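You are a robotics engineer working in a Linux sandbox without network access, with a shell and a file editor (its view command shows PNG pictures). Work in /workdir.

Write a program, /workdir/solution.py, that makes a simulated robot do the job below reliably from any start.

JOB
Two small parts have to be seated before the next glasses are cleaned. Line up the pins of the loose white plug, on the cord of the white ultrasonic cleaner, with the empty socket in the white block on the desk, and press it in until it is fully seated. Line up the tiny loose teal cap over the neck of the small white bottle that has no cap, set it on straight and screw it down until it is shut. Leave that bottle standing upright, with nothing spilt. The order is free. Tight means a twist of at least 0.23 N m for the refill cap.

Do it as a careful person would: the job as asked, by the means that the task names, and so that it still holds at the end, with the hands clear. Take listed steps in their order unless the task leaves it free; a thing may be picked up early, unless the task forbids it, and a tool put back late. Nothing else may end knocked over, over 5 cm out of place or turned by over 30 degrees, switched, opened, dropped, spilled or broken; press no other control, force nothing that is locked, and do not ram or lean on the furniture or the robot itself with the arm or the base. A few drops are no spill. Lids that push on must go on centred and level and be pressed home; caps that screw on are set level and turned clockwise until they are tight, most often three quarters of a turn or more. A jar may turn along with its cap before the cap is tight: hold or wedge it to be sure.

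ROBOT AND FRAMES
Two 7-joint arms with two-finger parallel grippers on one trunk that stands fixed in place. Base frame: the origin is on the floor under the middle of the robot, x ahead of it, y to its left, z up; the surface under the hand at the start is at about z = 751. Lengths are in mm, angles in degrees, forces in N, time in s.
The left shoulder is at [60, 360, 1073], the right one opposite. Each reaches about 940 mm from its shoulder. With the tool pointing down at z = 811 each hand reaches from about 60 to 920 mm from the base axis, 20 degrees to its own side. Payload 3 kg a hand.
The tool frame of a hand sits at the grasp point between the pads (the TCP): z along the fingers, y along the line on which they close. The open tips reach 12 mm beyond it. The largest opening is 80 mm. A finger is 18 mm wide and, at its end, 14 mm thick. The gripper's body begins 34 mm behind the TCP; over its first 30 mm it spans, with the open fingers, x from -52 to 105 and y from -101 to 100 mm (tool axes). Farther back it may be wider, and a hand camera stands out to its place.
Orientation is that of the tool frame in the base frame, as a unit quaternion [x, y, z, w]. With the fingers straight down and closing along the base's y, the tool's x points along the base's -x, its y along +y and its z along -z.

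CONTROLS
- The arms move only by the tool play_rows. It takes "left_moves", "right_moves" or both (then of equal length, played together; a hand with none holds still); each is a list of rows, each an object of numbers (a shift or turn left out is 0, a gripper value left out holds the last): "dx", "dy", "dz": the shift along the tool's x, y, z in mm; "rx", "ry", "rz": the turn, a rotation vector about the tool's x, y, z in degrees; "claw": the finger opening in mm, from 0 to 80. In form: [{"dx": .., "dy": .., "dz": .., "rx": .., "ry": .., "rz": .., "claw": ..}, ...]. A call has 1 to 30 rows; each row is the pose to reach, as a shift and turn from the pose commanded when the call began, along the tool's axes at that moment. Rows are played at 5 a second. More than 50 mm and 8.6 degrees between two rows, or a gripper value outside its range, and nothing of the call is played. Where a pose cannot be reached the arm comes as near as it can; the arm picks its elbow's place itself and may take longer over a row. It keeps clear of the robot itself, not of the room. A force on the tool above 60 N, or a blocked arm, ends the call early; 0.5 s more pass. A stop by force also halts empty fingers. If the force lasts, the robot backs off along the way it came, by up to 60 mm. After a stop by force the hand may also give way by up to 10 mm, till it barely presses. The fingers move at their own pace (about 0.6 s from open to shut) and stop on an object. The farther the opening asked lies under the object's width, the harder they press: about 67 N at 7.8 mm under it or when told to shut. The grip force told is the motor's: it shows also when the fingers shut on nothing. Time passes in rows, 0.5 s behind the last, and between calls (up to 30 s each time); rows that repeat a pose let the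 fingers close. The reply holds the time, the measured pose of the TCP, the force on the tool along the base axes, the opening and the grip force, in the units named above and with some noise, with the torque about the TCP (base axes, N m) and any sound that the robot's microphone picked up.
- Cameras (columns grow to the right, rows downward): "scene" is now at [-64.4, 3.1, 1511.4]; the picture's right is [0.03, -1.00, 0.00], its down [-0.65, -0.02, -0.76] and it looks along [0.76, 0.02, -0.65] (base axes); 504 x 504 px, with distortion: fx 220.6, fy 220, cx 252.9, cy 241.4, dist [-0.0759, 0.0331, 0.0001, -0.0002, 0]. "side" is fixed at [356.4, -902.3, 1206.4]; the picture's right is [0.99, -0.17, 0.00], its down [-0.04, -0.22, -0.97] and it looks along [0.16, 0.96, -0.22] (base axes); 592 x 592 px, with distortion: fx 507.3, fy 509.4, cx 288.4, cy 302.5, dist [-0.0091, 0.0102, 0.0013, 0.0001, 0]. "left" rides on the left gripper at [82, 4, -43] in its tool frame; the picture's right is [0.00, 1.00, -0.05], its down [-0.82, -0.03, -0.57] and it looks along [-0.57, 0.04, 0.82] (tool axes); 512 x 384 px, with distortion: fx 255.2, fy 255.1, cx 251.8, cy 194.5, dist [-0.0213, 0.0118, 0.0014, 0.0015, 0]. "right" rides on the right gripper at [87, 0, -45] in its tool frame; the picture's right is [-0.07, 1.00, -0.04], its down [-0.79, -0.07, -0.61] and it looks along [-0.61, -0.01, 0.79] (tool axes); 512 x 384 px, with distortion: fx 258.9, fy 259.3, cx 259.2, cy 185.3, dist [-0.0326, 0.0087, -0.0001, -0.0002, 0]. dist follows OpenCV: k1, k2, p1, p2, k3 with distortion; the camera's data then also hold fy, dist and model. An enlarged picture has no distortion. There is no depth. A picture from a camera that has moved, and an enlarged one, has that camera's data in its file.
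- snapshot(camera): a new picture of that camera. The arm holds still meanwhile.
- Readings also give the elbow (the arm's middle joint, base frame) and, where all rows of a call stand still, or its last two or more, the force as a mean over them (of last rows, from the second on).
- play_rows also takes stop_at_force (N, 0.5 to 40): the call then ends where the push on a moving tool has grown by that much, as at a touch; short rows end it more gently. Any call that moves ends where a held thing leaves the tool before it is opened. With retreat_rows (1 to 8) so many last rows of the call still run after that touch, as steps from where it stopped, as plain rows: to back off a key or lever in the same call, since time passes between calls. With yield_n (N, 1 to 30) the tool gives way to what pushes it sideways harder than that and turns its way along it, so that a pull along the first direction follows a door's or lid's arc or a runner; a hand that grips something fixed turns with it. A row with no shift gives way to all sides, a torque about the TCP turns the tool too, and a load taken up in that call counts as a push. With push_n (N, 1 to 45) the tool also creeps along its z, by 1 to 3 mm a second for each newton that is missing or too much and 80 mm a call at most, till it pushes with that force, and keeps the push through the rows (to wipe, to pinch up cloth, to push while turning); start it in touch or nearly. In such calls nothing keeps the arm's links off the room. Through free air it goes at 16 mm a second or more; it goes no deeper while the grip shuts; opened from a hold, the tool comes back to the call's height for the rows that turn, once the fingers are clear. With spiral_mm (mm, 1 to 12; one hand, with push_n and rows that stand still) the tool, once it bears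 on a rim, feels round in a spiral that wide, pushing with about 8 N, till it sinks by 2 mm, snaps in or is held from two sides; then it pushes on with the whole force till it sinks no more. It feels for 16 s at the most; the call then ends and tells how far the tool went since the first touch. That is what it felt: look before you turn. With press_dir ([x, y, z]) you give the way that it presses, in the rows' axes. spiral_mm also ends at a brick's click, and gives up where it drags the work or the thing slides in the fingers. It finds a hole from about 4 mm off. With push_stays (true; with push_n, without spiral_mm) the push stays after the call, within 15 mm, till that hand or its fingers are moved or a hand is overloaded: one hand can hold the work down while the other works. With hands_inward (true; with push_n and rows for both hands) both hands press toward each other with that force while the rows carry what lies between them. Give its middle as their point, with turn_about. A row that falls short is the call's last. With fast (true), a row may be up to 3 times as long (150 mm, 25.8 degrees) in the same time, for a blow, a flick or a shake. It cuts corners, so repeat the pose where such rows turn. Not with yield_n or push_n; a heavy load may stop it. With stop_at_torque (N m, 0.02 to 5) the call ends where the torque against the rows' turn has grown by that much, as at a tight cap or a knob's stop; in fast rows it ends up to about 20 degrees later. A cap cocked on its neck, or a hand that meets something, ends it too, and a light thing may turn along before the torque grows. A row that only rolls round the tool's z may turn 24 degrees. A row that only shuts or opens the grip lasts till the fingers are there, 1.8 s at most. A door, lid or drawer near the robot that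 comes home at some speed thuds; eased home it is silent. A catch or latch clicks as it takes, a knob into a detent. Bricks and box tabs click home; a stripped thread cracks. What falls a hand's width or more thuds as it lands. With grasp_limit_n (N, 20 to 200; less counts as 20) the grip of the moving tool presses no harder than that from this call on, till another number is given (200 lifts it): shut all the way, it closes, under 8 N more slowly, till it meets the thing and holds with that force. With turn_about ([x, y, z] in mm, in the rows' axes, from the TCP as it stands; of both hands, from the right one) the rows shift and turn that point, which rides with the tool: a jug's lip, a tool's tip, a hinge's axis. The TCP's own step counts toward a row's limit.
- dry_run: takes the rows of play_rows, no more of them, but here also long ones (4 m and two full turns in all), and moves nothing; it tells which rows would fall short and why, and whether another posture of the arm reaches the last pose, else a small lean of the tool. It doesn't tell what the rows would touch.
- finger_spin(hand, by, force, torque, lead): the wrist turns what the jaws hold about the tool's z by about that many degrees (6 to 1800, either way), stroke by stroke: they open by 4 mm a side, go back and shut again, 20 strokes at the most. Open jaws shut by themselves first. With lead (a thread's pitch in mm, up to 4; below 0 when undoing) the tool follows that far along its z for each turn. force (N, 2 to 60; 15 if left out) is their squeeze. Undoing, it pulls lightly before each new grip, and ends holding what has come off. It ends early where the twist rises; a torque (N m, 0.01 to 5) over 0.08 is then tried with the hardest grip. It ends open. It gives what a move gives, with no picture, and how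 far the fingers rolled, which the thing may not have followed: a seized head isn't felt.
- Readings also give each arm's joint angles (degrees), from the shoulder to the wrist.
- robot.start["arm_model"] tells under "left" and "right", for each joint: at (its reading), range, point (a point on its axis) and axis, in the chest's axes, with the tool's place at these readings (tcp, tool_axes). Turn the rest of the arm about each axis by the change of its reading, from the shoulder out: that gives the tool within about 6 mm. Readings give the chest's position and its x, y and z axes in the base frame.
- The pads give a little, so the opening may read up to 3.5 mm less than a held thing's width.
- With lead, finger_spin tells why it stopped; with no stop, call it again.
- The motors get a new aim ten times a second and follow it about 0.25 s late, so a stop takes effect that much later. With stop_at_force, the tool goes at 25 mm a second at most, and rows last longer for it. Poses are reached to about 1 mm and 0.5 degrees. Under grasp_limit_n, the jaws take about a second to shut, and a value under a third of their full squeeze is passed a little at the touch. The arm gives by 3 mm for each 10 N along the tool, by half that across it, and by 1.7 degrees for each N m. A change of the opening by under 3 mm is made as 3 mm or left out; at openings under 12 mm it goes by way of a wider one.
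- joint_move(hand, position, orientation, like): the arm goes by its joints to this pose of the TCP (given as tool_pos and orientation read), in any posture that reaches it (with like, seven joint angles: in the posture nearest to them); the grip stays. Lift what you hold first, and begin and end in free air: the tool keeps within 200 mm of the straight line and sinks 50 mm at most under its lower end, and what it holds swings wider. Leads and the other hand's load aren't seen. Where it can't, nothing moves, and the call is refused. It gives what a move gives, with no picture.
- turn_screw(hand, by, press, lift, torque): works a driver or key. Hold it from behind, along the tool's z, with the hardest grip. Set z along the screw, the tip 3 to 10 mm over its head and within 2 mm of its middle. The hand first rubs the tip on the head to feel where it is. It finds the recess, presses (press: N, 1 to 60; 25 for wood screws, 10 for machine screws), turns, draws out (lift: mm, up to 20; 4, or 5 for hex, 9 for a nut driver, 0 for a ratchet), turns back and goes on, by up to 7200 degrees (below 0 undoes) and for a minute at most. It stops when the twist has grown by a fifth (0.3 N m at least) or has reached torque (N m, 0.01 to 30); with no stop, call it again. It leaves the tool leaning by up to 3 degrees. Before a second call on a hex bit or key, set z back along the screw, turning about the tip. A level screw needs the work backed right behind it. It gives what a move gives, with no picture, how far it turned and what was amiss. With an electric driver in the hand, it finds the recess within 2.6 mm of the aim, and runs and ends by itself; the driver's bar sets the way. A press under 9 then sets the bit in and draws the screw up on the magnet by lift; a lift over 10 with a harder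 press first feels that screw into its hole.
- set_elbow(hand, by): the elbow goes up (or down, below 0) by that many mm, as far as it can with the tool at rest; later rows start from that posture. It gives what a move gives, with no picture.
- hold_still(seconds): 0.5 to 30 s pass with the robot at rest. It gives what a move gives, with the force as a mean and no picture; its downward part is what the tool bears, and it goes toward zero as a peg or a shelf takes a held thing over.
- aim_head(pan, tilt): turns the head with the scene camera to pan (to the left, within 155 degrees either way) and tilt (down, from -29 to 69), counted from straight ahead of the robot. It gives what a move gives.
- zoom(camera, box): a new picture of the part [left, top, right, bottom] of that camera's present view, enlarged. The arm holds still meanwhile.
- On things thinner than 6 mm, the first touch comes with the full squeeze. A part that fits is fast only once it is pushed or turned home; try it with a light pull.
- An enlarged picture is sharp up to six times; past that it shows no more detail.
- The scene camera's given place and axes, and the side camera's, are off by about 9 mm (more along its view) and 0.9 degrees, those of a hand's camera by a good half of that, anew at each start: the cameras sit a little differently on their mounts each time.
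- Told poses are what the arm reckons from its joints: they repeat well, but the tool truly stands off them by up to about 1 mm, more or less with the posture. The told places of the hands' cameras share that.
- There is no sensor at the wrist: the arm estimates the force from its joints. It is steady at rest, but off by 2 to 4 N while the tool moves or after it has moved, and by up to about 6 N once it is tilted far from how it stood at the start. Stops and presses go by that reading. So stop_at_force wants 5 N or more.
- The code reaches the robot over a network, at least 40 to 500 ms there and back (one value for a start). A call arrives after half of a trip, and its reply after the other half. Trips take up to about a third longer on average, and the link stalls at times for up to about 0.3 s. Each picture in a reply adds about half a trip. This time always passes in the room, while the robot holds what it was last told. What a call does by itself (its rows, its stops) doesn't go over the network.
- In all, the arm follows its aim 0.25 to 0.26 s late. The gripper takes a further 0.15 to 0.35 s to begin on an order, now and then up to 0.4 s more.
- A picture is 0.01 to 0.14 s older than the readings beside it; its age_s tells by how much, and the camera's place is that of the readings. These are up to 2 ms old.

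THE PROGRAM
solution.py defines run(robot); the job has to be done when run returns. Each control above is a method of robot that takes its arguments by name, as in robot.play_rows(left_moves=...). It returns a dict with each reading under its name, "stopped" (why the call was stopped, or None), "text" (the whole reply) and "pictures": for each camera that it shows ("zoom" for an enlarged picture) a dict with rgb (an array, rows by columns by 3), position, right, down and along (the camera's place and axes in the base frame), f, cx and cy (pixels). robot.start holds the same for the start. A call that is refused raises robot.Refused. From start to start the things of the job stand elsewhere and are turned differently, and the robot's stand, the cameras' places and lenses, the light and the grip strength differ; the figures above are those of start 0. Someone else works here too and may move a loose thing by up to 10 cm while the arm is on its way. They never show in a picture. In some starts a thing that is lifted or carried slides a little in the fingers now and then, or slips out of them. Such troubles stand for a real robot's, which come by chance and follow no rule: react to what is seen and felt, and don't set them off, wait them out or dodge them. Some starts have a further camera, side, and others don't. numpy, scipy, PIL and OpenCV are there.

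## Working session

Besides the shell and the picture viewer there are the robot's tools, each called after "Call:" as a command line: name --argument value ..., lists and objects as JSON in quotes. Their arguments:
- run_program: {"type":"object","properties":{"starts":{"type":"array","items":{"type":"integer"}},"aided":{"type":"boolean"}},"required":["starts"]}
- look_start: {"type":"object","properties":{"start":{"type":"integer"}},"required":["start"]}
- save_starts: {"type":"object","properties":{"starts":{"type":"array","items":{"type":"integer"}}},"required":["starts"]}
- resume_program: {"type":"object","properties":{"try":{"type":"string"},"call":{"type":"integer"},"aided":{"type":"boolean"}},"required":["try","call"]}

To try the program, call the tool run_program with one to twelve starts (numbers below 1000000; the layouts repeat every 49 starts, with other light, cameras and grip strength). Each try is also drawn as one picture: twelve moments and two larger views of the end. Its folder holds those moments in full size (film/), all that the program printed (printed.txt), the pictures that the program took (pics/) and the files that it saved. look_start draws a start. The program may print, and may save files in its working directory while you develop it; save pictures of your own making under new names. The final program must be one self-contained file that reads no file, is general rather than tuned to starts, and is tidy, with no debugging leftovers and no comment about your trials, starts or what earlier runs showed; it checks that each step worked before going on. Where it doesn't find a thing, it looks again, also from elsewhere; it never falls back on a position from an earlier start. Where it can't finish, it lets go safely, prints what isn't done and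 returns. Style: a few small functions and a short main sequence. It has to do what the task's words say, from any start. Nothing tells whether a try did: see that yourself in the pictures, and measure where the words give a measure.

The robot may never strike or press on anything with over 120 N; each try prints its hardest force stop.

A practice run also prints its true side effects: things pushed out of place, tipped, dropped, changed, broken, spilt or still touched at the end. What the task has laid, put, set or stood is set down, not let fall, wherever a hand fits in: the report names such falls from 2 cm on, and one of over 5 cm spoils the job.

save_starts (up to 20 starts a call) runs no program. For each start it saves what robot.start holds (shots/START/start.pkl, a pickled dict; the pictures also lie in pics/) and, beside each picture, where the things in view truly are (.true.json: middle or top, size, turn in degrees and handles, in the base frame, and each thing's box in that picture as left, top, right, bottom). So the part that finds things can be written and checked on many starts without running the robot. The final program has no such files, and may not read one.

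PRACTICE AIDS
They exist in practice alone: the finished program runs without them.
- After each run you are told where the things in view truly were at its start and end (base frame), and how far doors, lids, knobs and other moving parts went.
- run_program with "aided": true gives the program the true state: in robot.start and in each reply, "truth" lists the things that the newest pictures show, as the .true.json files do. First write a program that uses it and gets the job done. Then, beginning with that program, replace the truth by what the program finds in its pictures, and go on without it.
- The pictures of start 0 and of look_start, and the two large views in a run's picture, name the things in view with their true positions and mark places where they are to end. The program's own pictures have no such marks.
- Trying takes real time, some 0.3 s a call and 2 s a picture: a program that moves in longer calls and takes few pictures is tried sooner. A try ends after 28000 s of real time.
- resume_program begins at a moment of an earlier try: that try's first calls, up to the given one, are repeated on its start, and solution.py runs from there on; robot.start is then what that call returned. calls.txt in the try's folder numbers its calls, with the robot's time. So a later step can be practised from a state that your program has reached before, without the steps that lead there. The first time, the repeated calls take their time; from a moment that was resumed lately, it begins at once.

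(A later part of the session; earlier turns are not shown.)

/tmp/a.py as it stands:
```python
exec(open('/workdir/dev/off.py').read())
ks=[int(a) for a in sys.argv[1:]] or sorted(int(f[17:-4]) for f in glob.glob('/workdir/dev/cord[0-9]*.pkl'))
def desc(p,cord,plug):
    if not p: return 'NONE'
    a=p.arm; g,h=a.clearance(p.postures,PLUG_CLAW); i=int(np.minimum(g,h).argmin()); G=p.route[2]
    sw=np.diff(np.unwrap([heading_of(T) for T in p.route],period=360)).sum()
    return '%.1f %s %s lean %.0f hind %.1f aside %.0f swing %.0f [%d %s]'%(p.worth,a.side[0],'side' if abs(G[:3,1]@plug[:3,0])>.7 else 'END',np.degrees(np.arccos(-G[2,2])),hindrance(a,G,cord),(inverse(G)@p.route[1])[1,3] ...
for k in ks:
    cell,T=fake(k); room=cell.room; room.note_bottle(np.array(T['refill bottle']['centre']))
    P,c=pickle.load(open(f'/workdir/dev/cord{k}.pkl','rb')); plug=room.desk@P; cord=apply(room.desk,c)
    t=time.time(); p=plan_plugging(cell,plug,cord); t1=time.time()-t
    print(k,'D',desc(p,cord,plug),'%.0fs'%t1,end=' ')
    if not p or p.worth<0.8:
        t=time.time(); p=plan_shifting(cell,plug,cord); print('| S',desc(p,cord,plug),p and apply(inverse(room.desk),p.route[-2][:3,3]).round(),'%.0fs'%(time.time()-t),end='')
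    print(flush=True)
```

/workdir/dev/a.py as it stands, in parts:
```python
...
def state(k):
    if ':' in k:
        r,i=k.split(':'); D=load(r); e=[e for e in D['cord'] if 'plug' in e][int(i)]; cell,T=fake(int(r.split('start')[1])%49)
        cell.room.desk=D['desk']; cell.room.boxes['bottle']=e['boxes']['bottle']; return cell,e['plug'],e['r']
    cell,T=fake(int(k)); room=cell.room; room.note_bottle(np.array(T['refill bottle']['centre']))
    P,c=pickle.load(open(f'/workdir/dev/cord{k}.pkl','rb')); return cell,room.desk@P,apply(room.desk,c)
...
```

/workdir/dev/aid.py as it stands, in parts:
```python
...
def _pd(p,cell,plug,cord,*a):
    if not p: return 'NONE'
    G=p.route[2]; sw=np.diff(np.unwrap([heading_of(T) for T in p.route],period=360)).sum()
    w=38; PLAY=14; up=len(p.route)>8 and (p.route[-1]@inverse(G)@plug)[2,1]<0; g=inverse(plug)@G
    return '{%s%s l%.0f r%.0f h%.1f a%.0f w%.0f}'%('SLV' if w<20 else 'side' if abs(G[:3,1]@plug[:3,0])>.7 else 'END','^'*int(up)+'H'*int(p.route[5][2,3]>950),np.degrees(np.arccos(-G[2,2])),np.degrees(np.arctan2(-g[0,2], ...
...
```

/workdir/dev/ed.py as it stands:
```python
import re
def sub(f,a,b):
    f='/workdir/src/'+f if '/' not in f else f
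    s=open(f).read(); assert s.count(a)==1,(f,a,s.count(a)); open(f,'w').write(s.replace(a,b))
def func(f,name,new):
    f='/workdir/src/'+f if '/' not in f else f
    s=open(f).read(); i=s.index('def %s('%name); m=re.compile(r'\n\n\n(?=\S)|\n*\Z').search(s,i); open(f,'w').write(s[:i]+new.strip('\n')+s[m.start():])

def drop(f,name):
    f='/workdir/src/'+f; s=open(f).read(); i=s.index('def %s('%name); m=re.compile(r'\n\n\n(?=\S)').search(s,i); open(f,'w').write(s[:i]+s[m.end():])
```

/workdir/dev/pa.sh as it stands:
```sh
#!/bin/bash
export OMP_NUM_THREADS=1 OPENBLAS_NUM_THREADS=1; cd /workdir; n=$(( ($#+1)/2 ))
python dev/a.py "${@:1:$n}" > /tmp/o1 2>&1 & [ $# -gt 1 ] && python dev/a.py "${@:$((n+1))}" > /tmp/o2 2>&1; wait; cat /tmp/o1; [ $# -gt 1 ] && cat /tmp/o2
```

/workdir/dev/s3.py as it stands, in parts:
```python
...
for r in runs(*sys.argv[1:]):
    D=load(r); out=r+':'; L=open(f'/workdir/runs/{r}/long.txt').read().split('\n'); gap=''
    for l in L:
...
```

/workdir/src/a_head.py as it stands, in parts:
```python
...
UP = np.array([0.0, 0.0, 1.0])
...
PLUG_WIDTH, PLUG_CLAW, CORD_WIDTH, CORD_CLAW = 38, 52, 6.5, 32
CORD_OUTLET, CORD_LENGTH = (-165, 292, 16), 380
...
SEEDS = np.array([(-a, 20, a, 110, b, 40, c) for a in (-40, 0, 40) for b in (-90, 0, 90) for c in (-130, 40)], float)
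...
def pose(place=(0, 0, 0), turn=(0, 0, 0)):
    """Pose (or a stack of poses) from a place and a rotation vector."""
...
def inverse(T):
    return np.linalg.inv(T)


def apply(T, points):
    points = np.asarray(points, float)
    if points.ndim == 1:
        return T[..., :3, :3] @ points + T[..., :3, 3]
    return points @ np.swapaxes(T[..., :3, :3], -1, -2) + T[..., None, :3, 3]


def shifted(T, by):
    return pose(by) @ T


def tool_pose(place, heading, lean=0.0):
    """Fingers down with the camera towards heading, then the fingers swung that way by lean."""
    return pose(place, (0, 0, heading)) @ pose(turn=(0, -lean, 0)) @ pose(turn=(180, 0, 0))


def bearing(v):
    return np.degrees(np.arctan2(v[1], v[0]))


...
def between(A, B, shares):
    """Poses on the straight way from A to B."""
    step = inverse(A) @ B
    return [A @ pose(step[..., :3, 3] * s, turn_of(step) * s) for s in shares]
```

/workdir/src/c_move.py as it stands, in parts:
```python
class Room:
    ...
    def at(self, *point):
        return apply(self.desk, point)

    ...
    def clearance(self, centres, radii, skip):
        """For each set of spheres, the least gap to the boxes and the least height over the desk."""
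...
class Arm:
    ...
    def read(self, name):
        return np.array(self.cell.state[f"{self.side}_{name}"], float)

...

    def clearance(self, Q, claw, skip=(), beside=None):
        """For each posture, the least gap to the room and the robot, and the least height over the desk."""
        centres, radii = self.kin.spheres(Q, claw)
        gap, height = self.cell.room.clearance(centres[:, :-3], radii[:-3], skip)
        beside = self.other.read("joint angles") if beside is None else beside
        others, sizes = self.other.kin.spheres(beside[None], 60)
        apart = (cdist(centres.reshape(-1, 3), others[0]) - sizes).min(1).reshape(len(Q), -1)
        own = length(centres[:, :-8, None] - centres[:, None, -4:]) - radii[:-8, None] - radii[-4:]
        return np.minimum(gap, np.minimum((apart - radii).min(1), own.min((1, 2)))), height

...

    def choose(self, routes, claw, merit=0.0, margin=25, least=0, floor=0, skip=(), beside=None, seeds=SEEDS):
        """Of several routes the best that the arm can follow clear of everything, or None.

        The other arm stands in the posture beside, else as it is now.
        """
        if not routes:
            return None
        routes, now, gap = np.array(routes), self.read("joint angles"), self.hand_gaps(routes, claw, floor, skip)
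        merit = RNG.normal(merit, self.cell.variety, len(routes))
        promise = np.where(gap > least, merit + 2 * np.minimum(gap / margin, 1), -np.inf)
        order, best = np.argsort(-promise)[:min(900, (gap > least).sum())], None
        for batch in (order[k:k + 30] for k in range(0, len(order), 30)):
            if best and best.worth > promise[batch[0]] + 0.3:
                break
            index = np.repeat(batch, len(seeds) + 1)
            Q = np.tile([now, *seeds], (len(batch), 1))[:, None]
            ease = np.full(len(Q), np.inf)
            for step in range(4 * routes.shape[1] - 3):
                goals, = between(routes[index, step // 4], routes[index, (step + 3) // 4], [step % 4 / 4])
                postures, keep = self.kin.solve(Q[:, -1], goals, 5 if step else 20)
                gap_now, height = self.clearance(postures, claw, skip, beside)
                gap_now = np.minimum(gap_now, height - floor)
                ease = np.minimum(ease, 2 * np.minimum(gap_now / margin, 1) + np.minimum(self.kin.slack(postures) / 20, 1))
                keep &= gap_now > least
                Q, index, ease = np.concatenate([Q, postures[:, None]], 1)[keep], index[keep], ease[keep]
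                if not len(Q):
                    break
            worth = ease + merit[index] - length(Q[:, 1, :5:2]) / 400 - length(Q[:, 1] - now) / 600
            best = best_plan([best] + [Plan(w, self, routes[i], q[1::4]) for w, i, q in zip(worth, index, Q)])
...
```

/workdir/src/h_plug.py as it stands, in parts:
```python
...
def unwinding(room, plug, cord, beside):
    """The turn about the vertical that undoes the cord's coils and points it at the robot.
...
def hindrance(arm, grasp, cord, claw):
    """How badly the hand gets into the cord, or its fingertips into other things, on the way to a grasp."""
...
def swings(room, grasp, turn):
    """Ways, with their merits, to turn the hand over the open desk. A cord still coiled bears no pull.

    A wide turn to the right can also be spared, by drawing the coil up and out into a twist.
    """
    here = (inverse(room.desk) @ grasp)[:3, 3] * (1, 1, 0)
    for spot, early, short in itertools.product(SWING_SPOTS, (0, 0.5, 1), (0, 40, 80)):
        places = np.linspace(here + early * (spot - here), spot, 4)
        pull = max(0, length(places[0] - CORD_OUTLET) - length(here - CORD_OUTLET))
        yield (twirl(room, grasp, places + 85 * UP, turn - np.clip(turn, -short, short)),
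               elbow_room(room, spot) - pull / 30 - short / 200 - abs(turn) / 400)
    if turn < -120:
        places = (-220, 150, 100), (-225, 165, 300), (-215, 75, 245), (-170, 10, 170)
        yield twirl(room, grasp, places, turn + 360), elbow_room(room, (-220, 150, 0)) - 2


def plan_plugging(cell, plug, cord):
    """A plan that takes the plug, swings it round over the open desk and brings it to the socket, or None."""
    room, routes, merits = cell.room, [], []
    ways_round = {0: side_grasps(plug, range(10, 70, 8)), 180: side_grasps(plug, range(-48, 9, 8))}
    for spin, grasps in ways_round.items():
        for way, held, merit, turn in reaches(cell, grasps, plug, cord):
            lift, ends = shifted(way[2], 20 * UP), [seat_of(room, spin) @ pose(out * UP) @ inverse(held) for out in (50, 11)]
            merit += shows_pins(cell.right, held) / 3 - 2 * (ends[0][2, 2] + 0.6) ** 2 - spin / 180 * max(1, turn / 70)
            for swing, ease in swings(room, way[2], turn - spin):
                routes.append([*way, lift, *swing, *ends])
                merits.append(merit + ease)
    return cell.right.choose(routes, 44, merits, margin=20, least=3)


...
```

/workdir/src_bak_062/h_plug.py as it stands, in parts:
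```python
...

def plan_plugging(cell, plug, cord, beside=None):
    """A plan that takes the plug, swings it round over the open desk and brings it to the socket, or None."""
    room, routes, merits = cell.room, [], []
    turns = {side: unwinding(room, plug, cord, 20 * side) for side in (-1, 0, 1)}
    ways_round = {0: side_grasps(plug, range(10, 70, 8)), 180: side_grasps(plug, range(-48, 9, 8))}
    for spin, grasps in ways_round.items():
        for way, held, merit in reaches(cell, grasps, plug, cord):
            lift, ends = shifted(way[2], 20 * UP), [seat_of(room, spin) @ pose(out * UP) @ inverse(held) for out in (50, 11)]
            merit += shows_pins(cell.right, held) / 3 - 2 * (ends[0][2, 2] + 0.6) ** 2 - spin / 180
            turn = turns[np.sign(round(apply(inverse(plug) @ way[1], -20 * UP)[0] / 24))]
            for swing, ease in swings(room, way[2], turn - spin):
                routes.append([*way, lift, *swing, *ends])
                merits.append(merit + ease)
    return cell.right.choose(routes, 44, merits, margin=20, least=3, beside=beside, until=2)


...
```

```bash
cd /workdir; python dev/s3.py 075 | cut -c1-260
```

```text
075_start356:
  #86 z0.89 fit 0.94 pl(-5.12r){side^ l27 r5 h1.4 a8 w118} st(2.30r){side l7 r-2 h1.0 a0 w142} c0.98 c0.92 shift
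  #161 z0.45 fit 0.97 sh(-0.69r){END l21 r-84 h0.0 a-0 w-1} c0.93 c0.98 shift
  #225 z0.48 fit 0.96 sh(-0.33r){END l16 r-48 h0.0 a0 w-2} c0.98 c0.95 shift
  #291 z0.58 fit 0.96 sh(0.80r){END l23 r-36 h0.0 a0 w2} c0.93 c0.83 shift !the plug could not be la g57.8
  #362 z0.69 fit 0.94 pl(-0.81r){side l27 r-22 h0.0 a0 w214} c0.97 c0.93 h0.99 touch17.6 spiral8.6 in8.6 insert touch12.8 *snap* press CAP [ 0.  0. 47.] PLUG [-13.   1.   0.]
  cleaner [0. 0. 0.]
075_start365:
  #97 z0.89 fit 0.84 pl(1.58r){side l23 r7 h0.0 a0 w-243} c0.84 c0.85 h0.93 touch14.6 in14.6 insert touch13.6 !the plug is not in the s g79.7
  #205 z0.84 fit 0.89 sh(-1.91r){END l40 r-12 h1.5 a-0 w-46} c0.86 c0.8 shift
  #278 z0.85 fit 0.92 pl(2.75r){side l15 r-0 h0.0 a0 w-53} c0.91 c0.86 h0.98 touch7.1 in5.3 insert touch13.5 *snap* press CAP [ 0.  0. 47.] PLUG [-13.   1.   0.]
  cleaner [0. 0. 0.]
075_start366:
  #96 z0.91 fit 0.96 sh(0.94l){END l33 r-24 h0.0 a0 w-34} c0.89 c0.8 shift
  #168 z0.91 fit 0.97 pl(1.72r){side l3 r0 h0.0 a0 w-18} c0.92 c0.92 h0.96 !the plug has turned in t g51.9
  #257 z0.91 fit 0.97 pl(1.93r){side l3 r-0 h0.0 a0 w-19} c0.94 c0.91 h0.95 !the plug has turned in t g51.9
  #343 z0.91 fit 0.97 pl(2.20r){side l2 r0 h0.0 a-0 w-6} c0.93 c0.91 h0.94 !the plug has turned in t g51.7
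  #431 z0.91 fit 0.97 pl(2.80r){side l2 r0 h0.0 a0 w-2} c0.93 c0.92 h0.95 touch18.2 spiral8.7 in10.6 insert touch13.5 *snap* press CAP [ 0.  0. 47.] PLUG [-14.  -1.   0.]
  cleaner [0. 0. 0.]
075_start367: !the plug was not found g80.1
  #125 z0.9 fit 0.92 pl(-8.66r){sideH l59 r-12 h7.0 a-4 w69} sh(-0.89r){side l25 r9 h1.5 a0 w19} c0.9 c0.86 !what the hand carried sl g57.7
  #196 z0.82 fit 0.89 pl(-0.68r){sideH l16 r0 h0.8 a0 w97} c0.92 c0.91 h0.99 touch6.8 in6.8 insert touch13.6 *snap* press CAP [ 0.  0. 47.] PLUG [-13.   1.   0.]
  cleaner [0. 0. 0.]
075_start369:
  #87 z0.87 fit 0.93 pl(0.10r){side l37 r17 h0.0 a0 w-203} c0.95 c0.96 h0.86 touch10.3 in7.3 insert touch13.2 *snap* press CAP [ 0.  0. 47.] PLUG [-14.   1.   0.]
  cleaner [0. 0. 0.]
075_start370:
  #94 z0.99 fit 0.95 pl(1.24r){side l52 r-0 h0.0 a0 w-217} c0.95 c0.97 h0.95 touch11.6 in7.9 insert touch12.8 *snap* press CAP [ 0.  0. 48.] PLUG [-14.   0.  -1.]
  cleaner [0. 0. 0.]
075_start371:
  #92 z0.9 fit 0.96 pl(-3.76r){side^ l26 r-5 h0.0 a-0 w130} st(1.07r){side l16 r-6 h0.0 a0 w140} c0.98 c0.93 shift
  #174 z0.52 fit 0.92 sh(0.02l){END l15 r-48 h0.0 a0 w2} c0.96 c0.9 shift
  #245 z0.58 fit 0.93 st(0.52r){END^ l17 r-60 h0.0 a-0 w80} c0.96 c0.93 shift
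  #320 z0.47 fit 0.97 sh(-0.65r){END l24 r-84 h0.0 a0 w-14} c0.89 c0.93 shift !the plug could not be la g57.6
  #394 z0.47 fit 0.98 sh(-0.21l){END l27 r-36 h0.1 a0 w-10} c0.99 c0.97 shift
  #461 z0.54 fit 0.97 sh(0.98l){END l24 r-36 h0.0 a-0 w2} c0.97 c0.93 shift
  #532 z0.55 fit 0.94 st(1.09r){END^ l22 r-72 h0.0 a0 w72} c0.98 c0.95 shift
  #608 z0.45 fit 0.96 sh(-0.24r){END l28 r-36 h0.0 a-0 w-22} c0.99 c0.99 shift !the plug could not be la g57.6
  #686 z0.51 fit 0.96 sh(0.21l){END l15 r-48 h0.0 a0 w-2} c0.98 c0.98 shift
  #759 z0.53 fit 0.94 sh(1.27l){END l24 r-36 h0.0 a0 w2} c0.96 c0.94 shift
  #831 z0.54 fit 0.97 st(1.53r){END^ l14 r-60 h0.0 a-0 w65} c0.97 c0.96 shift
  #912 z0.44 fit 0.97 sh(-0.40r){END l28 r-36 h0.1 a0 w-22} c0.99 c0.99 shift !the plug could not be la g57.9
  #993 z0.53 fit 0.96 sh(0.75l){END l25 r-36 h0.0 a-0 w10} c0.98 c0.98 shift
  #1068 z0.53 fit 0.96 sh(1.17l){END l25 r-36 h0.0 a0 w-10} c0.96 c0.93 shift
  #1142 z0.54 fit 0.97 st(1.49r){END^ l21 r-72 h0.0 a-0 w61} c0.97 c0.95 shift
  #1217 z0.46 fit 0.95 sh(-0.30r){END l16 r-48 h0.1 a-0 w-14} c0.95 c0.89 shift !the plug could not be la g57.6
  #1291 z0.48 fit 0.96 sh(0.04r){END l15 r-48 h0.0 a-0 w-2} c0.97 c0.96 shift
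  #1363 z0.49 fit 0.96 sh(0.86l){END l26 r-36 h0.0 a-0 w2} c0.98 c0.93 shift
  #1439 z0.54 fit 0.97 sh(0.62l){END l16 r-48 h0.0 a-0 w-14} c0.98 c0.97 shift
  #1510 z0.53 fit 0.95 sh(1.16l){END l24 r-36 h0.0 a0 w2} c0.95 c0.92 shift !the plug could not be la g57.9
  #1588 z0.94 fit 0.97 pl(3.16r){side l2 r-0 h0.0 a0 w232} c0.99 c0.97 h0.96 touch12.1 in6.5 insert touch13.2 *snap* press CAP [ 0.  0. 47.] PLUG [-13.   0.   0.]
  cleaner [ -4. -16.   0.]
075_start372:
  #90 z1. fit 0.98 pl(1.43r){side l44 r-0 h0.0 a0 w-226} c0.97 c0.97 h0.98 touch6.6 in6.6 insert touch12.9 *snap* press CAP [ 0.  0. 47.] PLUG [-13.   1.   0.]
  cleaner [0. 0. 0.]
075_start373:
  #85 z0.97 fit 0.95 pl(1.28r){side l20 r5 h0.0 a-0 w-259} c0.92 c0.93 h0.98 touch16.1 spiral4.1 in4.4 insert touch13.1 *snap* press REFUSED !joint_move was refused:  g69.9 CAP [ 0.  0. 47.] PLUG [-14.   1.   0.]
  cleaner [0. 0. 0.]
075_start374:
  #88 z0.89 fit 0.95 pl(0.02r){sideH l23 r-7 h0.0 a0 w133} c0.85 c0.8 h0.98 touch12.6 in7.3 insert touch13.5 *snap* press CAP [ 0.  0. 47.] PLUG [-14.  -1.   0.]
  cleaner [0. 0. 0.]
```

```bash
cd /workdir && sed -i 's/for i,e in enumerate(D.get(.cord.,\[\])) if .plug. in e\]\[:N\]/for i,e in enumerate(D.get("cord",[])) if "plug" in e][:int(os.environ.get("N",8))]/' dev/s3.py && N=27 python dev/s3.py 075_start356 075_start371 >/dev/null; cat dev/rod.py dev/rod5.py dev/rod6.py
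```

```text
# rod.py RUN:idx ... : elastic chain with the traced cord as its rest shape
__name__='x'
exec(open('/workdir/dev/a.py').read())
K=float(os.environ.get('K',50)); WL=0.017; WP=0.3
class Rod:
    def __init__(s,P,c):
        s.P=P; s.n=c[np.r_[3:112:12,119]][::-1].copy(); s.n[:,2]=np.maximum(s.n[:,2],3); s.d=np.diff(s.n,axis=0); s.N=len(s.d)+1
    def fk(s,x):
        R=Rotation.from_rotvec(x.reshape(-1,3)).as_matrix().reshape(-1,s.N,3,3)
        for i in range(1,s.N): R[:,i]=R[:,i-1]@R[:,i]
        n=s.n[0]+np.cumsum(np.einsum('bijk,ik->bij',R[:,:-1],s.d),1)
        return n,R[:,-1]@s.P[:3,:3],n[:,-1]+R[:,-1]@(s.P[:3,3]-s.n[-1])
    def res(s,x,T):
        x=np.atleast_2d(x); n,R,p=s.fk(x)
        return np.c_[x*np.sqrt(K),np.sqrt(2*WL*(n[...,2]+300)),np.minimum(n[...,2]-3,0)*.5,(p-T[:3,3])*1,Rotation.from_matrix(R@T[:3,:3].T).as_rotvec()*100]
    def solve(s,x,T):
        def jac(x): r=s.res(np.r_[x[None],x+1e-6*np.eye(len(x))],T); return (r[1:]-r[0]).T/1e-6
        o=least_squares(lambda x:s.res(x,T)[0],x,jac,method='lm',max_nfev=60)
        return o.x,o.fun[-6:-3],o.fun[-3:]*100,o.cost
def rest(x,y,nose,pitch=27):
    T=pose((x,y,0),(nose-90)*UP)@pose(turn=(pitch,0,0)); return shifted(T,-apply(T,np.concatenate(PLUG))[:,2].min()*UP)
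if __name__=='x' and ks and not os.environ.get('LIB'):
  for k in ks:
    cell,plug,cord=state(k); I=inverse(cell.room.desk); P=I@plug; rod=Rod(P,apply(I,cord)); n0=bearing(P[:3,1]); print(k,P[:3,3].round(),round(n0))
    for side in (1,-1):
        x=np.zeros(3*rod.N); xy=P[:2,3].copy()
        for a in range(0,361,15):
            for it in range(8):
                T=rest(*xy,n0+side*a); x,F,M,E=rod.solve(x,T); xy+=np.clip(F[:2]*60,-8,8)
            foot=apply(T,(0,0,-31)); Mf=M+np.cross(T[:3,3]-foot,F); yh=unit(T[:3,1]*(1,1,0))
            if a%30==0: print('  yaw %4d at'%(side*a),xy.round(),'F',F.round(2),'roll %.1f yaw %.1f pitch %.1f E %.0f'%(Mf@yh,Mf[2],Mf@T[:3,0],E))
exec(open('/workdir/dev/rod3.py').read())
import copy
O=np.array(CORD_OUTLET,float)
for k in ks:
    k,side=k.rsplit('/'); side=int(side)
    cell,plug,cord=state(k); I=inverse(cell.room.desk); P=I@plug; n0=bearing(P[:3,1]); print(k,side,'nose %.0f'%n0,P[:2,3].round())
    for over,spot in itertools.product((180,270,360),((-240,110),(-180,55),(-190,-30))):
        rod=Soft(P,apply(I,cord),28); turn=-side*over
        for s in np.linspace(0,1,7):
            rod.go(shifted(rest(*(P[:2,3]+(spot-P[:2,3])*s),n0+turn*s,10),50*UP),15)
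        v=np.r_[spot,turn].astype(float)
        for it in range(60):
            F,w=rod.go(rest(v[0],v[1],n0+v[2]),30); v+=np.clip(np.r_[F[:2]*60,w[1]*1.2],-8,8)
            if length(np.r_[F[:2]/.1,w[1]/3])<1: break
        n=apply(inverse(rod.T),rod.fk(rod.x)[0][0]); n=ndimage.zoom(n,(6,1),order=1)[:-8]
        print('  over %d %s -> %s turn %.0f F%.2f r%.1f y%.1f p%.0f clear %.0f'%(over,spot,v[:2].round(),v[2],length(F[:2]),*w,length(n[:,:2]).min()),flush=True)
exec(open('/workdir/dev/rod3.py').read())
for k in ks:
    k,side=k.rsplit('/'); side=int(side)
    cell,plug,cord=state(k); I=inverse(cell.room.desk); P=I@plug; n0=bearing(P[:3,1]); print(k,side,'nose %.0f'%n0,P[:2,3].round())
    t0=-side*((-side*(-95-n0))%360)
    for extra,y in itertools.product((-30,0,30,60),(-35,-70)):
        rod=Soft(P,apply(I,cord),28); turn=t0-side*extra; spot=np.array((-190,y))
        for s in np.linspace(0,1,7):
            F,_=rod.go(shifted(rest(*(P[:2,3]+(spot-P[:2,3])*s),n0+turn*s,0)@pose(turn=(0,-side*25*s,0)),40*UP),15)
        v=np.r_[spot,turn].astype(float); pull=length(F)
        for it in range(60):
            F,w=rod.go(rest(v[0],v[1],n0+v[2]),30); v+=np.clip(np.r_[F[:2]*60,w[1]*1.2],-8,8)
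            if length(np.r_[F[:2]/.13,w[1]/4])<1: break
        n=apply(inverse(rod.T),rod.fk(rod.x)[0][0]); n=ndimage.zoom(n,(6,1),order=1)[:-8]
        print('  turn %d %s pull %.1f -> %s turn %.0f F%.2f r%.1f y%.1f p%.0f clear %.0f'%(turn,spot,pull,v[:2].round(),v[2],length(F[:2]),*w,length(n[:,:2]).min()),flush=True)
```

View /tmp/m.png

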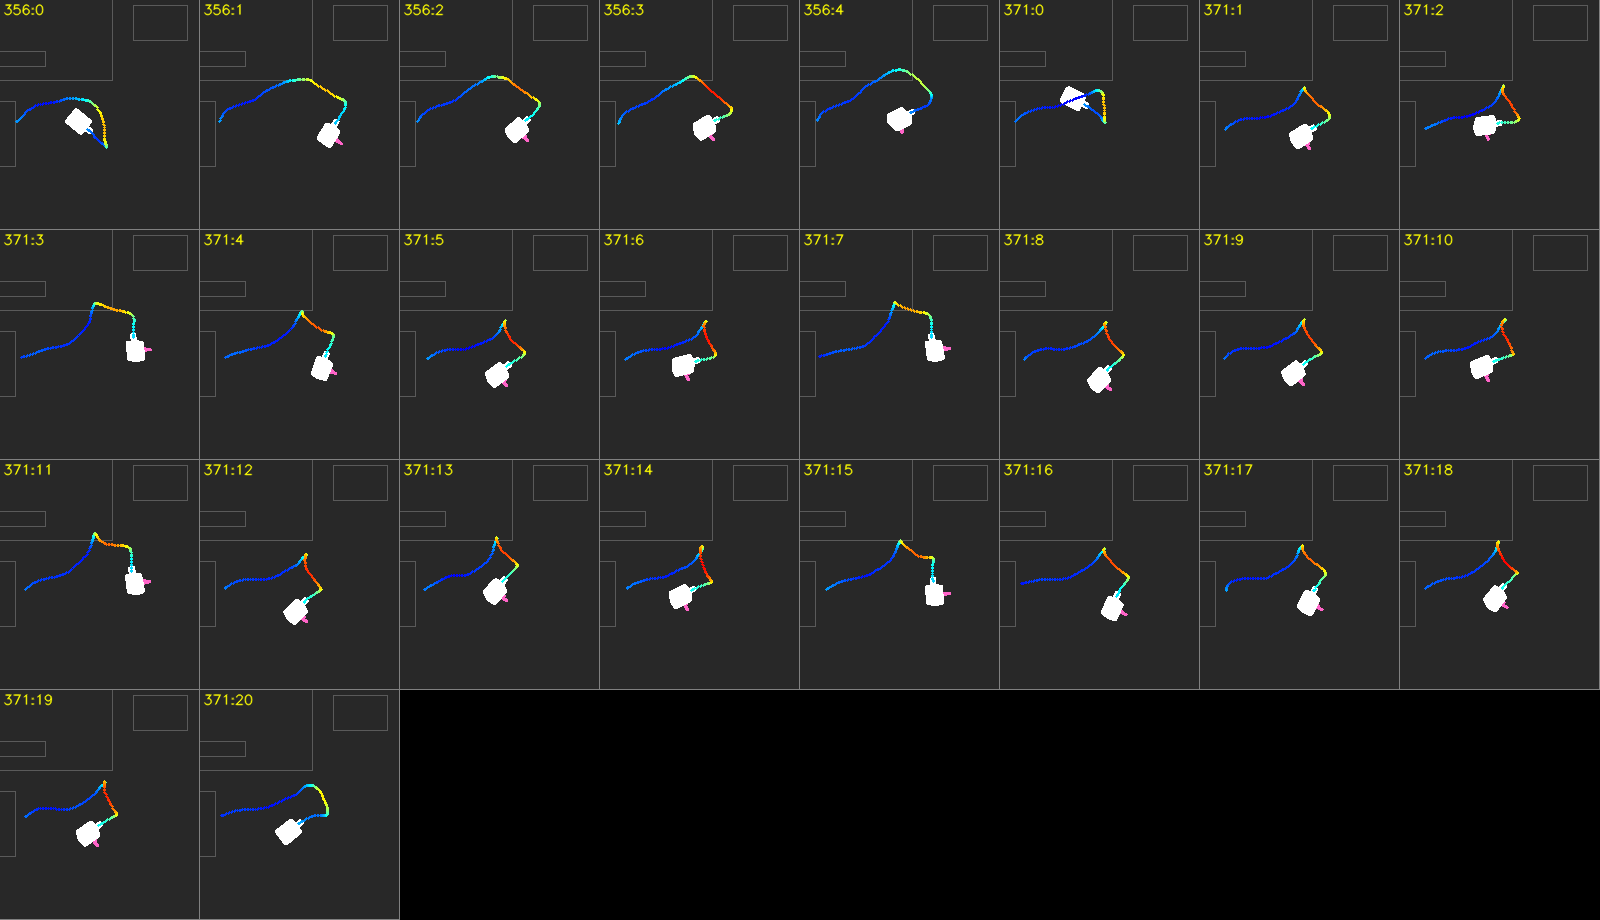

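```bash
cd /workdir && python dev/s3.py 058 059 060 061 062 063 064 065 066 067 068 069 070 071 > /tmp/all.txt 2>&1; awk '/_start/{r=$1} /H l[^}]*\} c0/{print r,$0; f=1} /cleaner/{if(f)print "      ",$0; f=0}' /tmp/all.txt | cut -c1-190; echo; awk '/_start/{r=$1} /\^ l[^}]*\} c0/{print r,$0; f=1} /cleaner/{if(f)print "      ",$0; f=0}' /tmp/all.txt | cut -c1-190
```

```text
058_start240: 058_start240: sh(-0.80r){END l42 r40 h0.6 a0 w-46} c0.91 c0.9 !the fingers missed what  g58.1 d(0.61l) drag pl(0.50l){side^ l45 r8 h0.0 a-0 w-62} c0.94 c0.94 h0.85 touch11.9 in
         cleaner [ -3. -13.   0.]
058_start243: 058_start243: pl(1.73r){side l52 r-0 h0.0 a-0 w-188} c0.94 c0.96 h0.93 touch22.0 spiral16.7 h0.96 touch20.8 spiral15.7 h0.93 touch21.5 spiral16.6 !the pins did not find th g52.
         cleaner [ 12. -34.   0.]
```

```bash
cd /workdir && tail -3 /tmp/all.txt; sed -i 's/^    D=load(r); out=r/    if not os.path.exists(f"\/workdir\/runs\/{r}\/data.pkl"): continue\n    D=load(r); out=r/' dev/s3.py; python dev/s3.py 060 061 062 063 064 065 066 067 068 069 070 071 > /tmp/all.txt 2>&1; awk '/_start/{r=$1} /H l[^}]*\} c0/{print r,$0; f=1} /cleaner/{if(f)print "      ",$0; f=0}' /tmp/all.txt | cut -c1-190; echo; awk '/_start/{r=$1} /side\^ l[^}]*\} c0/{print r,$0; f=1} /cleaner/{if(f)print "      ",$0; f=0}' /tmp/all.txt | cut -c1-190;  echo; awk '/_start/{r=$1} f{print "      ",$0; f=0} / st\([^}]*\} c0/{print r,$0; f=1}' /tmp/all.txt | cut -c1-150
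```

```text
    D=load(r); out=r+':'; L=open(f'/workdir/runs/{r}/long.txt').read().split('\n'); gap=''
  File "<string>", line 3, in load
FileNotFoundError: [Errno 2] No such file or directory: '/workdir/runs/059_start291/data.pkl'
063_start260:   #175 z0.86 fit 0.95 pl(-0.67r){sideH l13 r3 h0.0 a0 w68} c0.96 c0.92 h0.96 touch12.1 in7.3 insert touch13.2 *snap* press
         cleaner [-14. -17.   0.]
068_start260:   #150 z0.96 fit 0.94 pl(-0.88r){sideH l58 r24 h0.0 a0 w80} c0.93 c0.92 h0.96 touch19.3 spiral5.7 in5.8 insert touch13.3 *snap* press
         cleaner [-4. -4.  0.]
069_start269:   #299 z0.59 fit 0.91 pl(-2.55r){sideH l34 r-22 h0.0 a-0 w113} c0.9 c0.92 h0.97 touch14.6 in14.5 insert touch13.6 *snap* press
         cleaner [0. 0. 0.]
070_start303:   #157 z0.92 fit 0.96 pl(0.60r){sideH l11 r3 h0.0 a0 w80} c0.93 c0.95 h0.97 touch6.4 in6.4 insert touch14.0 *snap* press CAP [ 0.  0. 47.] PLUG [-13.   0.   0.]
         cleaner [0. 0. 0.]

060_start260: 060_start260: d(-2.78r) drag sh(1.36r){side l25 r9 h0.0 a0 w-28} c0.89 c0.84 shift sh(-0.65l){END l36 r50 h0.0 a0 w-38} c0.95 c0.97 shift pl(-2.97r){side^ l31 r28 h0.0 a0 w199}
         cleaner [  46. -110.    0.]
060_start262: 060_start262: pl(-0.74r){side^ l14 r22 h0.0 a0 w-20} c0.93 c0.71 h0.7 touch13.6 in13.6 insert touch13.8 press !the plug did not go home g79.8 touch13.4 press !the plug did not 
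         cleaner [ 34. -67.   0.]
063_start262:   #163 z0.7 fit 0.95 pl(-0.25r){side^ l14 r0 h0.0 a0 w-372} c0.84 c0.76 h0.91 touch12.0 in10.7 insert touch13.7 *snap* press
         cleaner [ 2. -2.  0.]
070_start307:   #155 z0.89 fit 0.93 pl(-1.21r){side^ l27 r5 h1.1 a4 w125} c0.79 c0.89 h0.86 !the plug has turned in t g51.5
070_start307:   #234 z0.89 fit 0.95 pl(0.04r){side^ l27 r5 h0.0 a0 w114} c0.8 c0.75 h0.57 touch19.7 spiral8.4 in3.1 insert touch13.1 !the plug is not in the s g79.6
070_start307:   #447 z0.03 fit 0.93 pl(-1.10r){side^ l40 r-21 h2.6 a0 w99} c0.78 c0.92 !what the hand carried sl g51.8 !the plug was not found g51.8 !the plug was not found g51.8 !the plug w
         cleaner [ 23. -77.   0.]
070_start311:   #158 z0.7 fit 0.96 pl(-0.64r){side^ l21 r5 h0.0 a0 w-378} c0.9 c0.76 h0.92 touch14.5 in6.8 insert touch13.2 *snap* press CAP [ 0.  0. 48.] PLUG [-13.   0.   0.]
         cleaner [ 2. -1.  0.]
071_start326:   #374 z0.86 fit 0.97 pl(0.64r){side^ l4 r0 h0.0 a0 w-86} c0.94 c0.83 h0.98 touch13.0 in10.4 insert touch14.6 *snap* press CAP [ 0.  0. 47.] PLUG [-14.   1.   0.]
         cleaner [0. 0. 0.]

071_start307:   #86 z0.89 fit 0.94 pl(-5.22r){side^ l27 r5 h1.4 a8 w118} st(2.43r){side l7 r-2 h0.9 a-0 w142} c0.97 c0.83 !what the hand carried sl g5
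         #156 z0.36 fit 0.93 st(1.27r){END l15 r-84 h0.0 a0 w121} c0.93 c0.92 shift
071_start307:   #156 z0.36 fit 0.93 st(1.27r){END l15 r-84 h0.0 a0 w121} c0.93 c0.92 shift
         #227 z0.34 fit 0.93 sh(-0.07r){END l46 r-24 h0.1 a0 w-10} c0.95 c0.97 !what the hand carried sl g58.0 !the plug was not found g58.0 !the plug
071_start307:   #945 z0.39 fit 0.93 st(2.25r){END l8 r-60 h0.0 a0 w40} c0.95 c0.94 shift
         #1019 z0.33 fit 0.92 sh(-0.60r){END l46 r-24 h0.0 a0 w-10} c0.95 c0.97 !what the hand carried sl g58.3
071_start307:   #1808 z0.43 fit 0.92 st(0.86r){END^ l21 r-84 h0.0 a0 w48} c0.92 c0.82 shift
         #1884 z0.33 fit 0.97 sh(-0.55r){END l25 r-96 h0.0 a0 w-13} c0.98 c0.98 !what the hand carried sl g58.3
071_start312:   #94 z0.95 fit 0.92 st(-0.39r){END l30 r-24 h0.0 a-0 w106} c0.95 c0.86 shift
         #168 z0.86 fit 0.96 pl(2.55r){side l11 r0 h0.0 a-0 w194} c0.9 c0.95 h0.97 touch21.0 spiral15.7 h0.93 touch18.9 *snap* spiral0.7 in1.1 insert 
071_start319:   #89 z0.67 fit 0.96 pl(-8.11r){side l24 r-29 h0.2 a0 w269} st(-0.44r){END l25 r-48 h0.0 a-0 w78} c0.96 c0.94 shift
         #163 z0.66 fit 0.93 pl(0.37r){side l20 r-22 h0.0 a0 w166} c0.95 c0.91 h0.94 touch12.9 in9.5 insert touch13.8 *snap* press CAP [ 0.  0. 48.] P
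071_start322:   #99 z0.9 fit 0.94 pl(-4.07r){side^ l26 r-5 h0.1 a-0 w129} st(1.07r){side l16 r-6 h0.0 a0 w139} c0.95 c0.91 !the fingers missed what  g
         #172 z0.9 fit 0.96 pl(-3.83r){side^ l26 r-5 h0.0 a0 w129} st(1.27r){side l16 r-6 h0.0 a0 w139} c0.96 c0.93 !the fingers missed what  g58.1
071_start322:   #172 z0.9 fit 0.96 pl(-3.83r){side^ l26 r-5 h0.0 a0 w129} st(1.27r){side l16 r-6 h0.0 a0 w139} c0.96 c0.93 !the fingers missed what  g
         #245 z0.9 fit 0.96 pl(-3.50r){side^ l26 r-5 h0.0 a0 w129} st(1.07r){side l16 r-6 h0.0 a0 w139} c0.96 c0.9 !the fingers missed what  g57.8
071_start322:   #245 z0.9 fit 0.96 pl(-3.50r){side^ l26 r-5 h0.0 a0 w129} st(1.07r){side l16 r-6 h0.0 a0 w139} c0.96 c0.9 !the fingers missed what  g5
         #321 z0.9 fit 0.95 pl(-3.31r){side^ l34 r0 h0.1 a0 w117} st(1.16r){side l16 r-6 h0.0 a-0 w139} c0.96 c0.92 !the fingers missed what  g58.0
071_start322:   #321 z0.9 fit 0.95 pl(-3.31r){side^ l34 r0 h0.1 a0 w117} st(1.16r){side l16 r-6 h0.0 a-0 w139} c0.96 c0.92 !the fingers missed what  g
         #395 z0.9 fit 0.95 pl(-3.48r){side^ l34 r0 h0.1 a0 w117} st(1.88r){side l16 r-6 h0.0 a0 w139} c0.96 c0.92 !the fingers missed what  g58.1
071_start322:   #395 z0.9 fit 0.95 pl(-3.48r){side^ l34 r0 h0.1 a0 w117} st(1.88r){side l16 r-6 h0.0 a0 w139} c0.96 c0.92 !the fingers missed what  g5
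         #468 z0.9 fit 0.95 pl(-2.90r){side^ l33 r0 h0.0 a0 w117} sh(3.16r){side l45 r-0 h0.0 a0 w-22} c0.97 c0.94 !the fingers missed what  g58.0
071_start326:   #155 z0.7 fit 0.87 pl(-7.09r){sideH l57 r43 h0.1 a0 w114} st(1.06r){END l30 r36 h0.0 a-0 w41} c0.97 c0.93 shift
         #228 z0.71 fit 0.87 pl(-3.77r){side^H l12 r20 h0.3 a0 w211} sh(-2.22r){END l40 r60 h0.0 a-0 w-34} c0.92 c0.92 shift
071_start331:   #91 z0.88 fit 0.94 st(1.47l){END l35 r24 h0.2 a0 w-23} c0.9 c0.98 shift
         #164 z0.86 fit 0.99 pl(1.41r){side l14 r0 h0.0 a0 w-318} c0.92 c0.88 h0.96 touch6.2 in6.0 insert touch13.0 *snap* press CAP [ 0.  0. 47.] PLU
071_start337:   #87 z1. fit 0.95 st(0.97r){END l23 r-24 h0.0 a-0 w150} c0.97 c0.96 shift
         #159 z0.96 fit 0.99 pl(2.04r){side l26 r-0 h0.0 a-0 w193} c0.97 c0.92 h0.92 touch17.9 spiral3.6 in3.6 insert touch12.9 *snap* press CAP [ 0. 
```

```bash
cd /workdir && cp -r src src_bak_075 && python - <<'E'
exec(open('dev/ed.py').read())
sub('c_move.py','''    def clearance(self, Q, claw, skip=(), beside=None):''','''    def clearance(self, Q, claw, skip=(), beside=None, alone=False):''')
sub('c_move.py','''.min(1).reshape(len(Q), -1)
        own''','''.min(1).reshape(len(Q), -1) + 999 * alone
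        own''')
sub('c_move.py','''beside=None, seeds=SEEDS):''','''beside=None, shared=99, seeds=SEEDS):''')
sub('c_move.py','''The other arm stands in the posture beside, else as it is now.''','''For so many shared legs the other arm stands in the posture beside, else as it is now.''')
sub('c_move.py','''self.clearance(postures, claw, skip, beside)''','''self.clearance(postures, claw, skip, beside, step > 4 * shared)''')
sub('h_plug.py','''def plan_plugging(cell, plug, cord):''','''def plan_plugging(cell, plug, cord, beside=None):''')
sub('h_plug.py','''cell.right.choose(routes, 44, merits, margin=20, least=3)''','''cell.right.choose(routes, 44, merits, margin=20, least=3, beside=beside, shared=2)''')
E
cat > /tmp/x.py <<'E'
__name__='x'
exec(open('/workdir/dev/a.py').read())
def pinches(cell, cord, stations):
    for k, skew, way_round, lean in itertools.product(stations, (0, 20, -20), (0, 180), range(-50, 51, 10)):
        grasp = tool_pose(cord[k], bearing(cord[k + 3] - cord[k - 3]) + skew + way_round, lean)
        rise = max(0, cell.room.desk[2, 3] + 4.5 - apply(grasp, [(9, 0, 12), (-9, 0, 12)])[:, 2].min())
        grasp = shifted(grasp, rise * UP)
        yield grasp, -hindrance(cell.left, grasp, cord, CORD_CLAW) - k / 50 - abs(skew) / 40 - rise / 4
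def straight(room,plug): return np.linspace(apply(plug,(0,-24,2)),room.at(*CORD_OUTLET),120)
for k in ks:
    cell,plug,cord=state(k); room=cell.room; turn=unwinding(room,plug,cord,0)
    print(k,'roll %.0f pitch %.0f turn %.0f'%(np.degrees(np.arctan2(-plug[2,0],plug[2,2])),np.degrees(np.arcsin(plug[2,1])),turn))
    G=[(g,m) for g,m in pinches(cell,cord,(8,11)) if g[:3,2]@plug[:3,1]>-0.3]
    G.sort(key=lambda a:-a[1]); print('   ',len(G),[(round(m,1),round(np.degrees(np.arcsin(g[:3,2]@plug[:3,1])))) for g,m in G[:30:5]])
    for roll,nose in itertools.product((0,30,60),(-90,-130)):
        routes,merits=[],[]
        P=room.desk@pose((-210,70,130),(nose-90)*UP)@pose(turn=(0,roll,0))
        for g,m in G[:40]:
            end=P@inverse(plug)@g; routes.append([g@pose(-75*UP),g,*between(shifted(g,15*UP),end,(0,.5,1))]); merits.append(m)
        t=time.time(); p=cell.left.choose(routes,CORD_CLAW,merits,margin=20,least=3)
        d=p and plan_plugging(cell,P,straight(room,P),p.postures[-1])
        print('    roll',roll,nose,p and round(p.worth,1),d and (round(d.worth,1),_pd(d,0,P,straight(room,P))),'%.0fs'%(time.time()-t),flush=True)
E
export OMP_NUM_THREADS=1; python /tmp/x.py 071_start307:2 071_start307:6 075_start356:2 > /tmp/o1 2>&1 & python /tmp/x.py 075_start371:1 075_start371:3 075_start371:2; wait; cat /tmp/o1
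```

```text
075_start371:1 roll 58 pitch -12 turn 237
    102 [(np.float64(-0.2), 62), (np.float64(-0.5), -8), (np.float64(-0.7), -8), (np.float64(-0.7), -17), (np.float64(-0.8), 12), (np.float64(-0.9), 2)]
    roll 0 -90 None None 0s
    roll 0 -130 None None 0s
    roll 30 -90 None None 0s
    roll 30 -130 None None 0s
    roll 60 -90 2.3 None 5s
    roll 60 -130 2.4 None 5s
075_start371:3 roll 61 pitch -7 turn 177
    96 [(np.float64(-0.2), 7), (np.float64(-0.2), 7), (np.float64(-0.2), -3), (np.float64(-0.7), 7), (np.float64(-0.7), -11), (np.float64(-0.7), -3)]
    roll 0 -90 None None 0s
    roll 0 -130 None None 0s
    roll 30 -90 None None 0s
    roll 30 -130 None None 0s
    roll 60 -90 2.1 None 5s
    roll 60 -130 2.1 None 5s
075_start371:2 roll 53 pitch -15 turn 263
    108 [(np.float64(-0.2), 65), (np.float64(-0.3), 65), (np.float64(-0.7), -14), (np.float64(-0.7), -3), (np.float64(-0.7), 61), (np.float64(-0.8), 6)]
    roll 0 -90 None None 0s
    roll 0 -130 None None 0s
    roll 30 -90 None None 0s
    roll 30 -130 None None 0s
    roll 60 -90 1.8 None 6s
    roll 60 -130 2.2 None 5s
071_start307:2 roll 70 pitch -1 turn 183
    88 [(np.float64(-0.2), 10), (np.float64(-0.2), 10), (np.float64(-0.2), 10), (np.float64(-0.7), 1), (np.float64(-0.7), -17), (np.float64(-0.7), 1)]
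    roll 0 -90 None None 0s
    roll 0 -130 None None 0s
    roll 30 -90 None None 0s
    roll 30 -130 None None 0s
    roll 60 -90 None None 0s
    roll 60 -130 None None 0s
071_start307:6 roll 70 pitch -2 turn 213
    92 [(np.float64(-0.2), 12), (np.float64(-0.2), -8), (np.float64(-0.4), 22), (np.float64(-0.7), -7), (np.float64(-0.7), -7), (np.float64(-0.7), 21)]
    roll 0 -90 None None 0s
    roll 0 -130 None None 0s
    roll 30 -90 None None 0s
    roll 30 -130 None None 0s
    roll 60 -90 None None 0s
    roll 60 -130 None None 0s
075_start356:2 roll 61 pitch -10 turn 227
    98 [(np.float64(-0.2), -10), (np.float64(-0.3), 58), (np.float64(-0.7), 10), (np.float64(-0.7), 10), (np.float64(-0.7), -7), (np.float64(-0.8), 60)]
    roll 0 -90 None None 0s
    roll 0 -130 None None 0s
    roll 30 -90 None None 0s
    roll 30 -130 None None 0s
    roll 60 -90 None None 0s
    roll 60 -130 None None 0s
```

```bash
cd /workdir && rm -r src && cp -r src_bak_075 src; for r in runs/06[0-9]* runs/070_start307; do echo $r $(grep -B1 "225, 165, 300\|, 300)," $r/solution.py | grep -E "if|for" | head -1 | cut -c1-110); done | uniq -f1; grep -E "H l" /tmp/all.txt | grep -oE "\{side\^?H[^}]*\}" | sort | uniq -c | sort -k7 | head -40; cat dev/rod2.py dev/rod4.py
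```

```text
runs/060_start260
runs/062_start263 if turn < -120:
      1 {side^H l17 r20 h4.3 a8 w-176}
      1 {side^H l13 r6 h5.9 a20 w-98}
      1 {side^H l13 r6 h6.0 a24 w-99}
      1 {side^H l13 r6 h6.1 a24 w-99}
      2 {side^H l13 r6 h5.8 a24 w-99}
      3 {side^H l13 r6 h5.9 a24 w-99}
      1 {sideH l24 r-22 h0.0 a0 w109}
      1 {sideH l34 r-22 h0.0 a-0 w113}
      1 {sideH l57 r43 h0.1 a0 w114}
      1 {sideH l63 r46 h0.0 a-0 w114}
      1 {side^H l33 r17 h2.5 a0 w183}
      1 {side^H l20 r19 h1.0 a0 w210}
      1 {side^H l12 r20 h0.3 a0 w211}
      1 {side^H l37 r13 h5.5 a0 w257}
      1 {sideH l57 r-12 h6.0 a-12 w66}
      1 {sideH l57 r-12 h6.0 a-8 w66}
      1 {sideH l13 r3 h0.0 a0 w68}
      1 {sideH l65 r25 h1.3 a-0 w70}
      1 {sideH l11 r3 h0.0 a0 w80}
      1 {sideH l58 r24 h0.0 a0 w80}
import os; os.environ['LIB']='1'
exec(open('/workdir/dev/rod.py').read())
def st(k):
    cell,plug,cord=state(k); I=inverse(cell.room.desk); return I@plug,apply(I,cord)
def wrench(T,F,M):
    foot=apply(T,(0,0,-31)); Mf=M+np.cross(T[:3,3]-foot,F); yh=unit(T[:3,1]*(1,1,0)); return Mf@yh,Mf[2],Mf@np.cross(yh,UP)
for s,obs in ((263,'062:1 065:1 065:2 066:1 067:1'),(288,'062:1 065:1 065:2 067:1'),(282,'062:1 064:1 064:2 065:1 065:2 067:1')):
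    P,c=st('065_start%d:0'%s); rod=Rod(P,c); n0=bearing(P[:3,1]); print(s)
    for o in obs.split():
        Q,q=st('%s_start%d:%s'%(o[:3],s,o[4:])); x=np.zeros(3*rod.N)
        for T in between(P,Q,np.linspace(0,1,8)): x,F,M,E=rod.solve(x,T)
        n=rod.fk(x)[0][0]; print('  obs',o,Q[:3,3].round(),'yaw %.0f'%((bearing(Q[:3,1])-n0+180)%360-180),'F',F.round(2),'roll %.1f yaw %.1f pitch %.1f'%wrench(Q,F,M),'shape err %.0f'%cdist(n,q).min(1).mean())
    for side in (1,-1):
        x=np.zeros(3*rod.N); xy=P[:2,3].copy()
        for a in range(15,211,15):
            def f(xy):
                global x,F,w
                T=rest(*xy,n0+side*a); x,F,M,E=rod.solve(x,T); w=wrench(T,F,M); return np.r_[F[:2]/.15,w[0]/2,w[1]/3]
            for it in range(4):
                r=f(xy); J=np.array([f(xy+d)-r for d in 2*np.eye(2)]).T/2; xy-=np.clip(np.linalg.lstsq(J,r,rcond=None)[0],-10,10)
            r=f(xy)
            if a%30==0: print('  yaw %4d at'%(side*a),xy.round(),'own',(rest(0,0,n0,0)[:2,:2].T@(xy-P[:2,3])).round(),'F',F.round(2),'roll %.1f yaw %.1f pitch %.1f'%w,'cost %.1f'%length(r))
exec(open('/workdir/dev/rod3.py').read())
import copy
O=np.array(CORD_OUTLET,float)
for k in ks:
    k,side=k.rsplit('/'); side=int(side)
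    cell,plug,cord=state(k); I=inverse(cell.room.desk); P=I@plug; n0=bearing(P[:3,1]); B=-100
    w=coil(apply(plug,(20*side,0,0)),cord); turns=B-n0+np.arange(-720,721,360); turn=turns[abs(turns-w).argmin()]
    print(k,side,'writhe %.0f turn %.0f'%(w,turn),'len %.0f'%(length(np.diff(cord,axis=0)).sum()+24))
    u=np.array([np.cos(np.radians(B)),np.sin(np.radians(B)),0])
    for D in (330,375):
        rod=Soft(P,apply(I,cord),28); pk=0
        for s in np.linspace(0,1,5):
            p=P[:3,3]+(O+230*u-P[:3,3])*s; rod.go(shifted(rest(*p[:2],n0+turn*s,10),35*UP)); pk=max(pk,rod.peak)
        F,_=rod.go(shifted(rest(*(O+D*u)[:2],B,10),25*UP)); out='  D %d pull %.1f:'%(D,length(F))
        for d in (340,310,280,250):
            if d<D:
                T=rest(*(O+d*u)[:2],B); F,ww=rod.go(T); out+=' | %d F%.2f r%.1f y%.1f p%.0f'%(d,length(F[:2]),*ww)
        print(out,flush=True)
```

```bash
cd /workdir && python - <<'E'
exec(open('dev/ed.py').read())
sub('h_plug.py','''    if turn < -120:
''','''    if not -120 < turn < 200:
''')
sub('h_plug.py','''turn + 360), elbow''','''turn - 360 * np.sign(turn)), elbow''')
sub('h_plug.py','''A wide turn to the right can''','''A wide turn can''')
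E
dev/pa.sh 075_start356:0 075_start371:0 071_start307:0 071_start322:0 071_start319:0 071_start337:0 071_start312:0 071_start322:3
```

```text
075_start356:0 roll 1 D -1.6 r {sideH l1 r-0 h1.0 a0 w-28} [6 shelf end#22:14] 2s
075_start371:0 roll -0 D -1.7 r {sideH l16 r-6 h0.1 a0 w-40} [0 shelf end#17:7] 1s
071_start307:0 roll 1 D -1.4 r {sideH l2 r-1 h0.8 a-0 w-28} [6 shelf end#22:14] 2s
071_start322:0 roll 1 D -2.1 r {sideH l16 r-6 h0.3 a-0 w-41} [0 shelf end#24:5] 1s
071_start319:0 roll 43 D -8.1 r {side l24 r-29 h0.2 a0 w269} [2 shelf end#28:8] 1s
071_start337:0 roll 1 D NONE 1s
071_start312:0 roll -0 D NONE 0s
071_start322:3 roll 1 D -1.8 r {sideH l16 r-6 h0.1 a0 w-41} [0 shelf end#24:6] 1s
```

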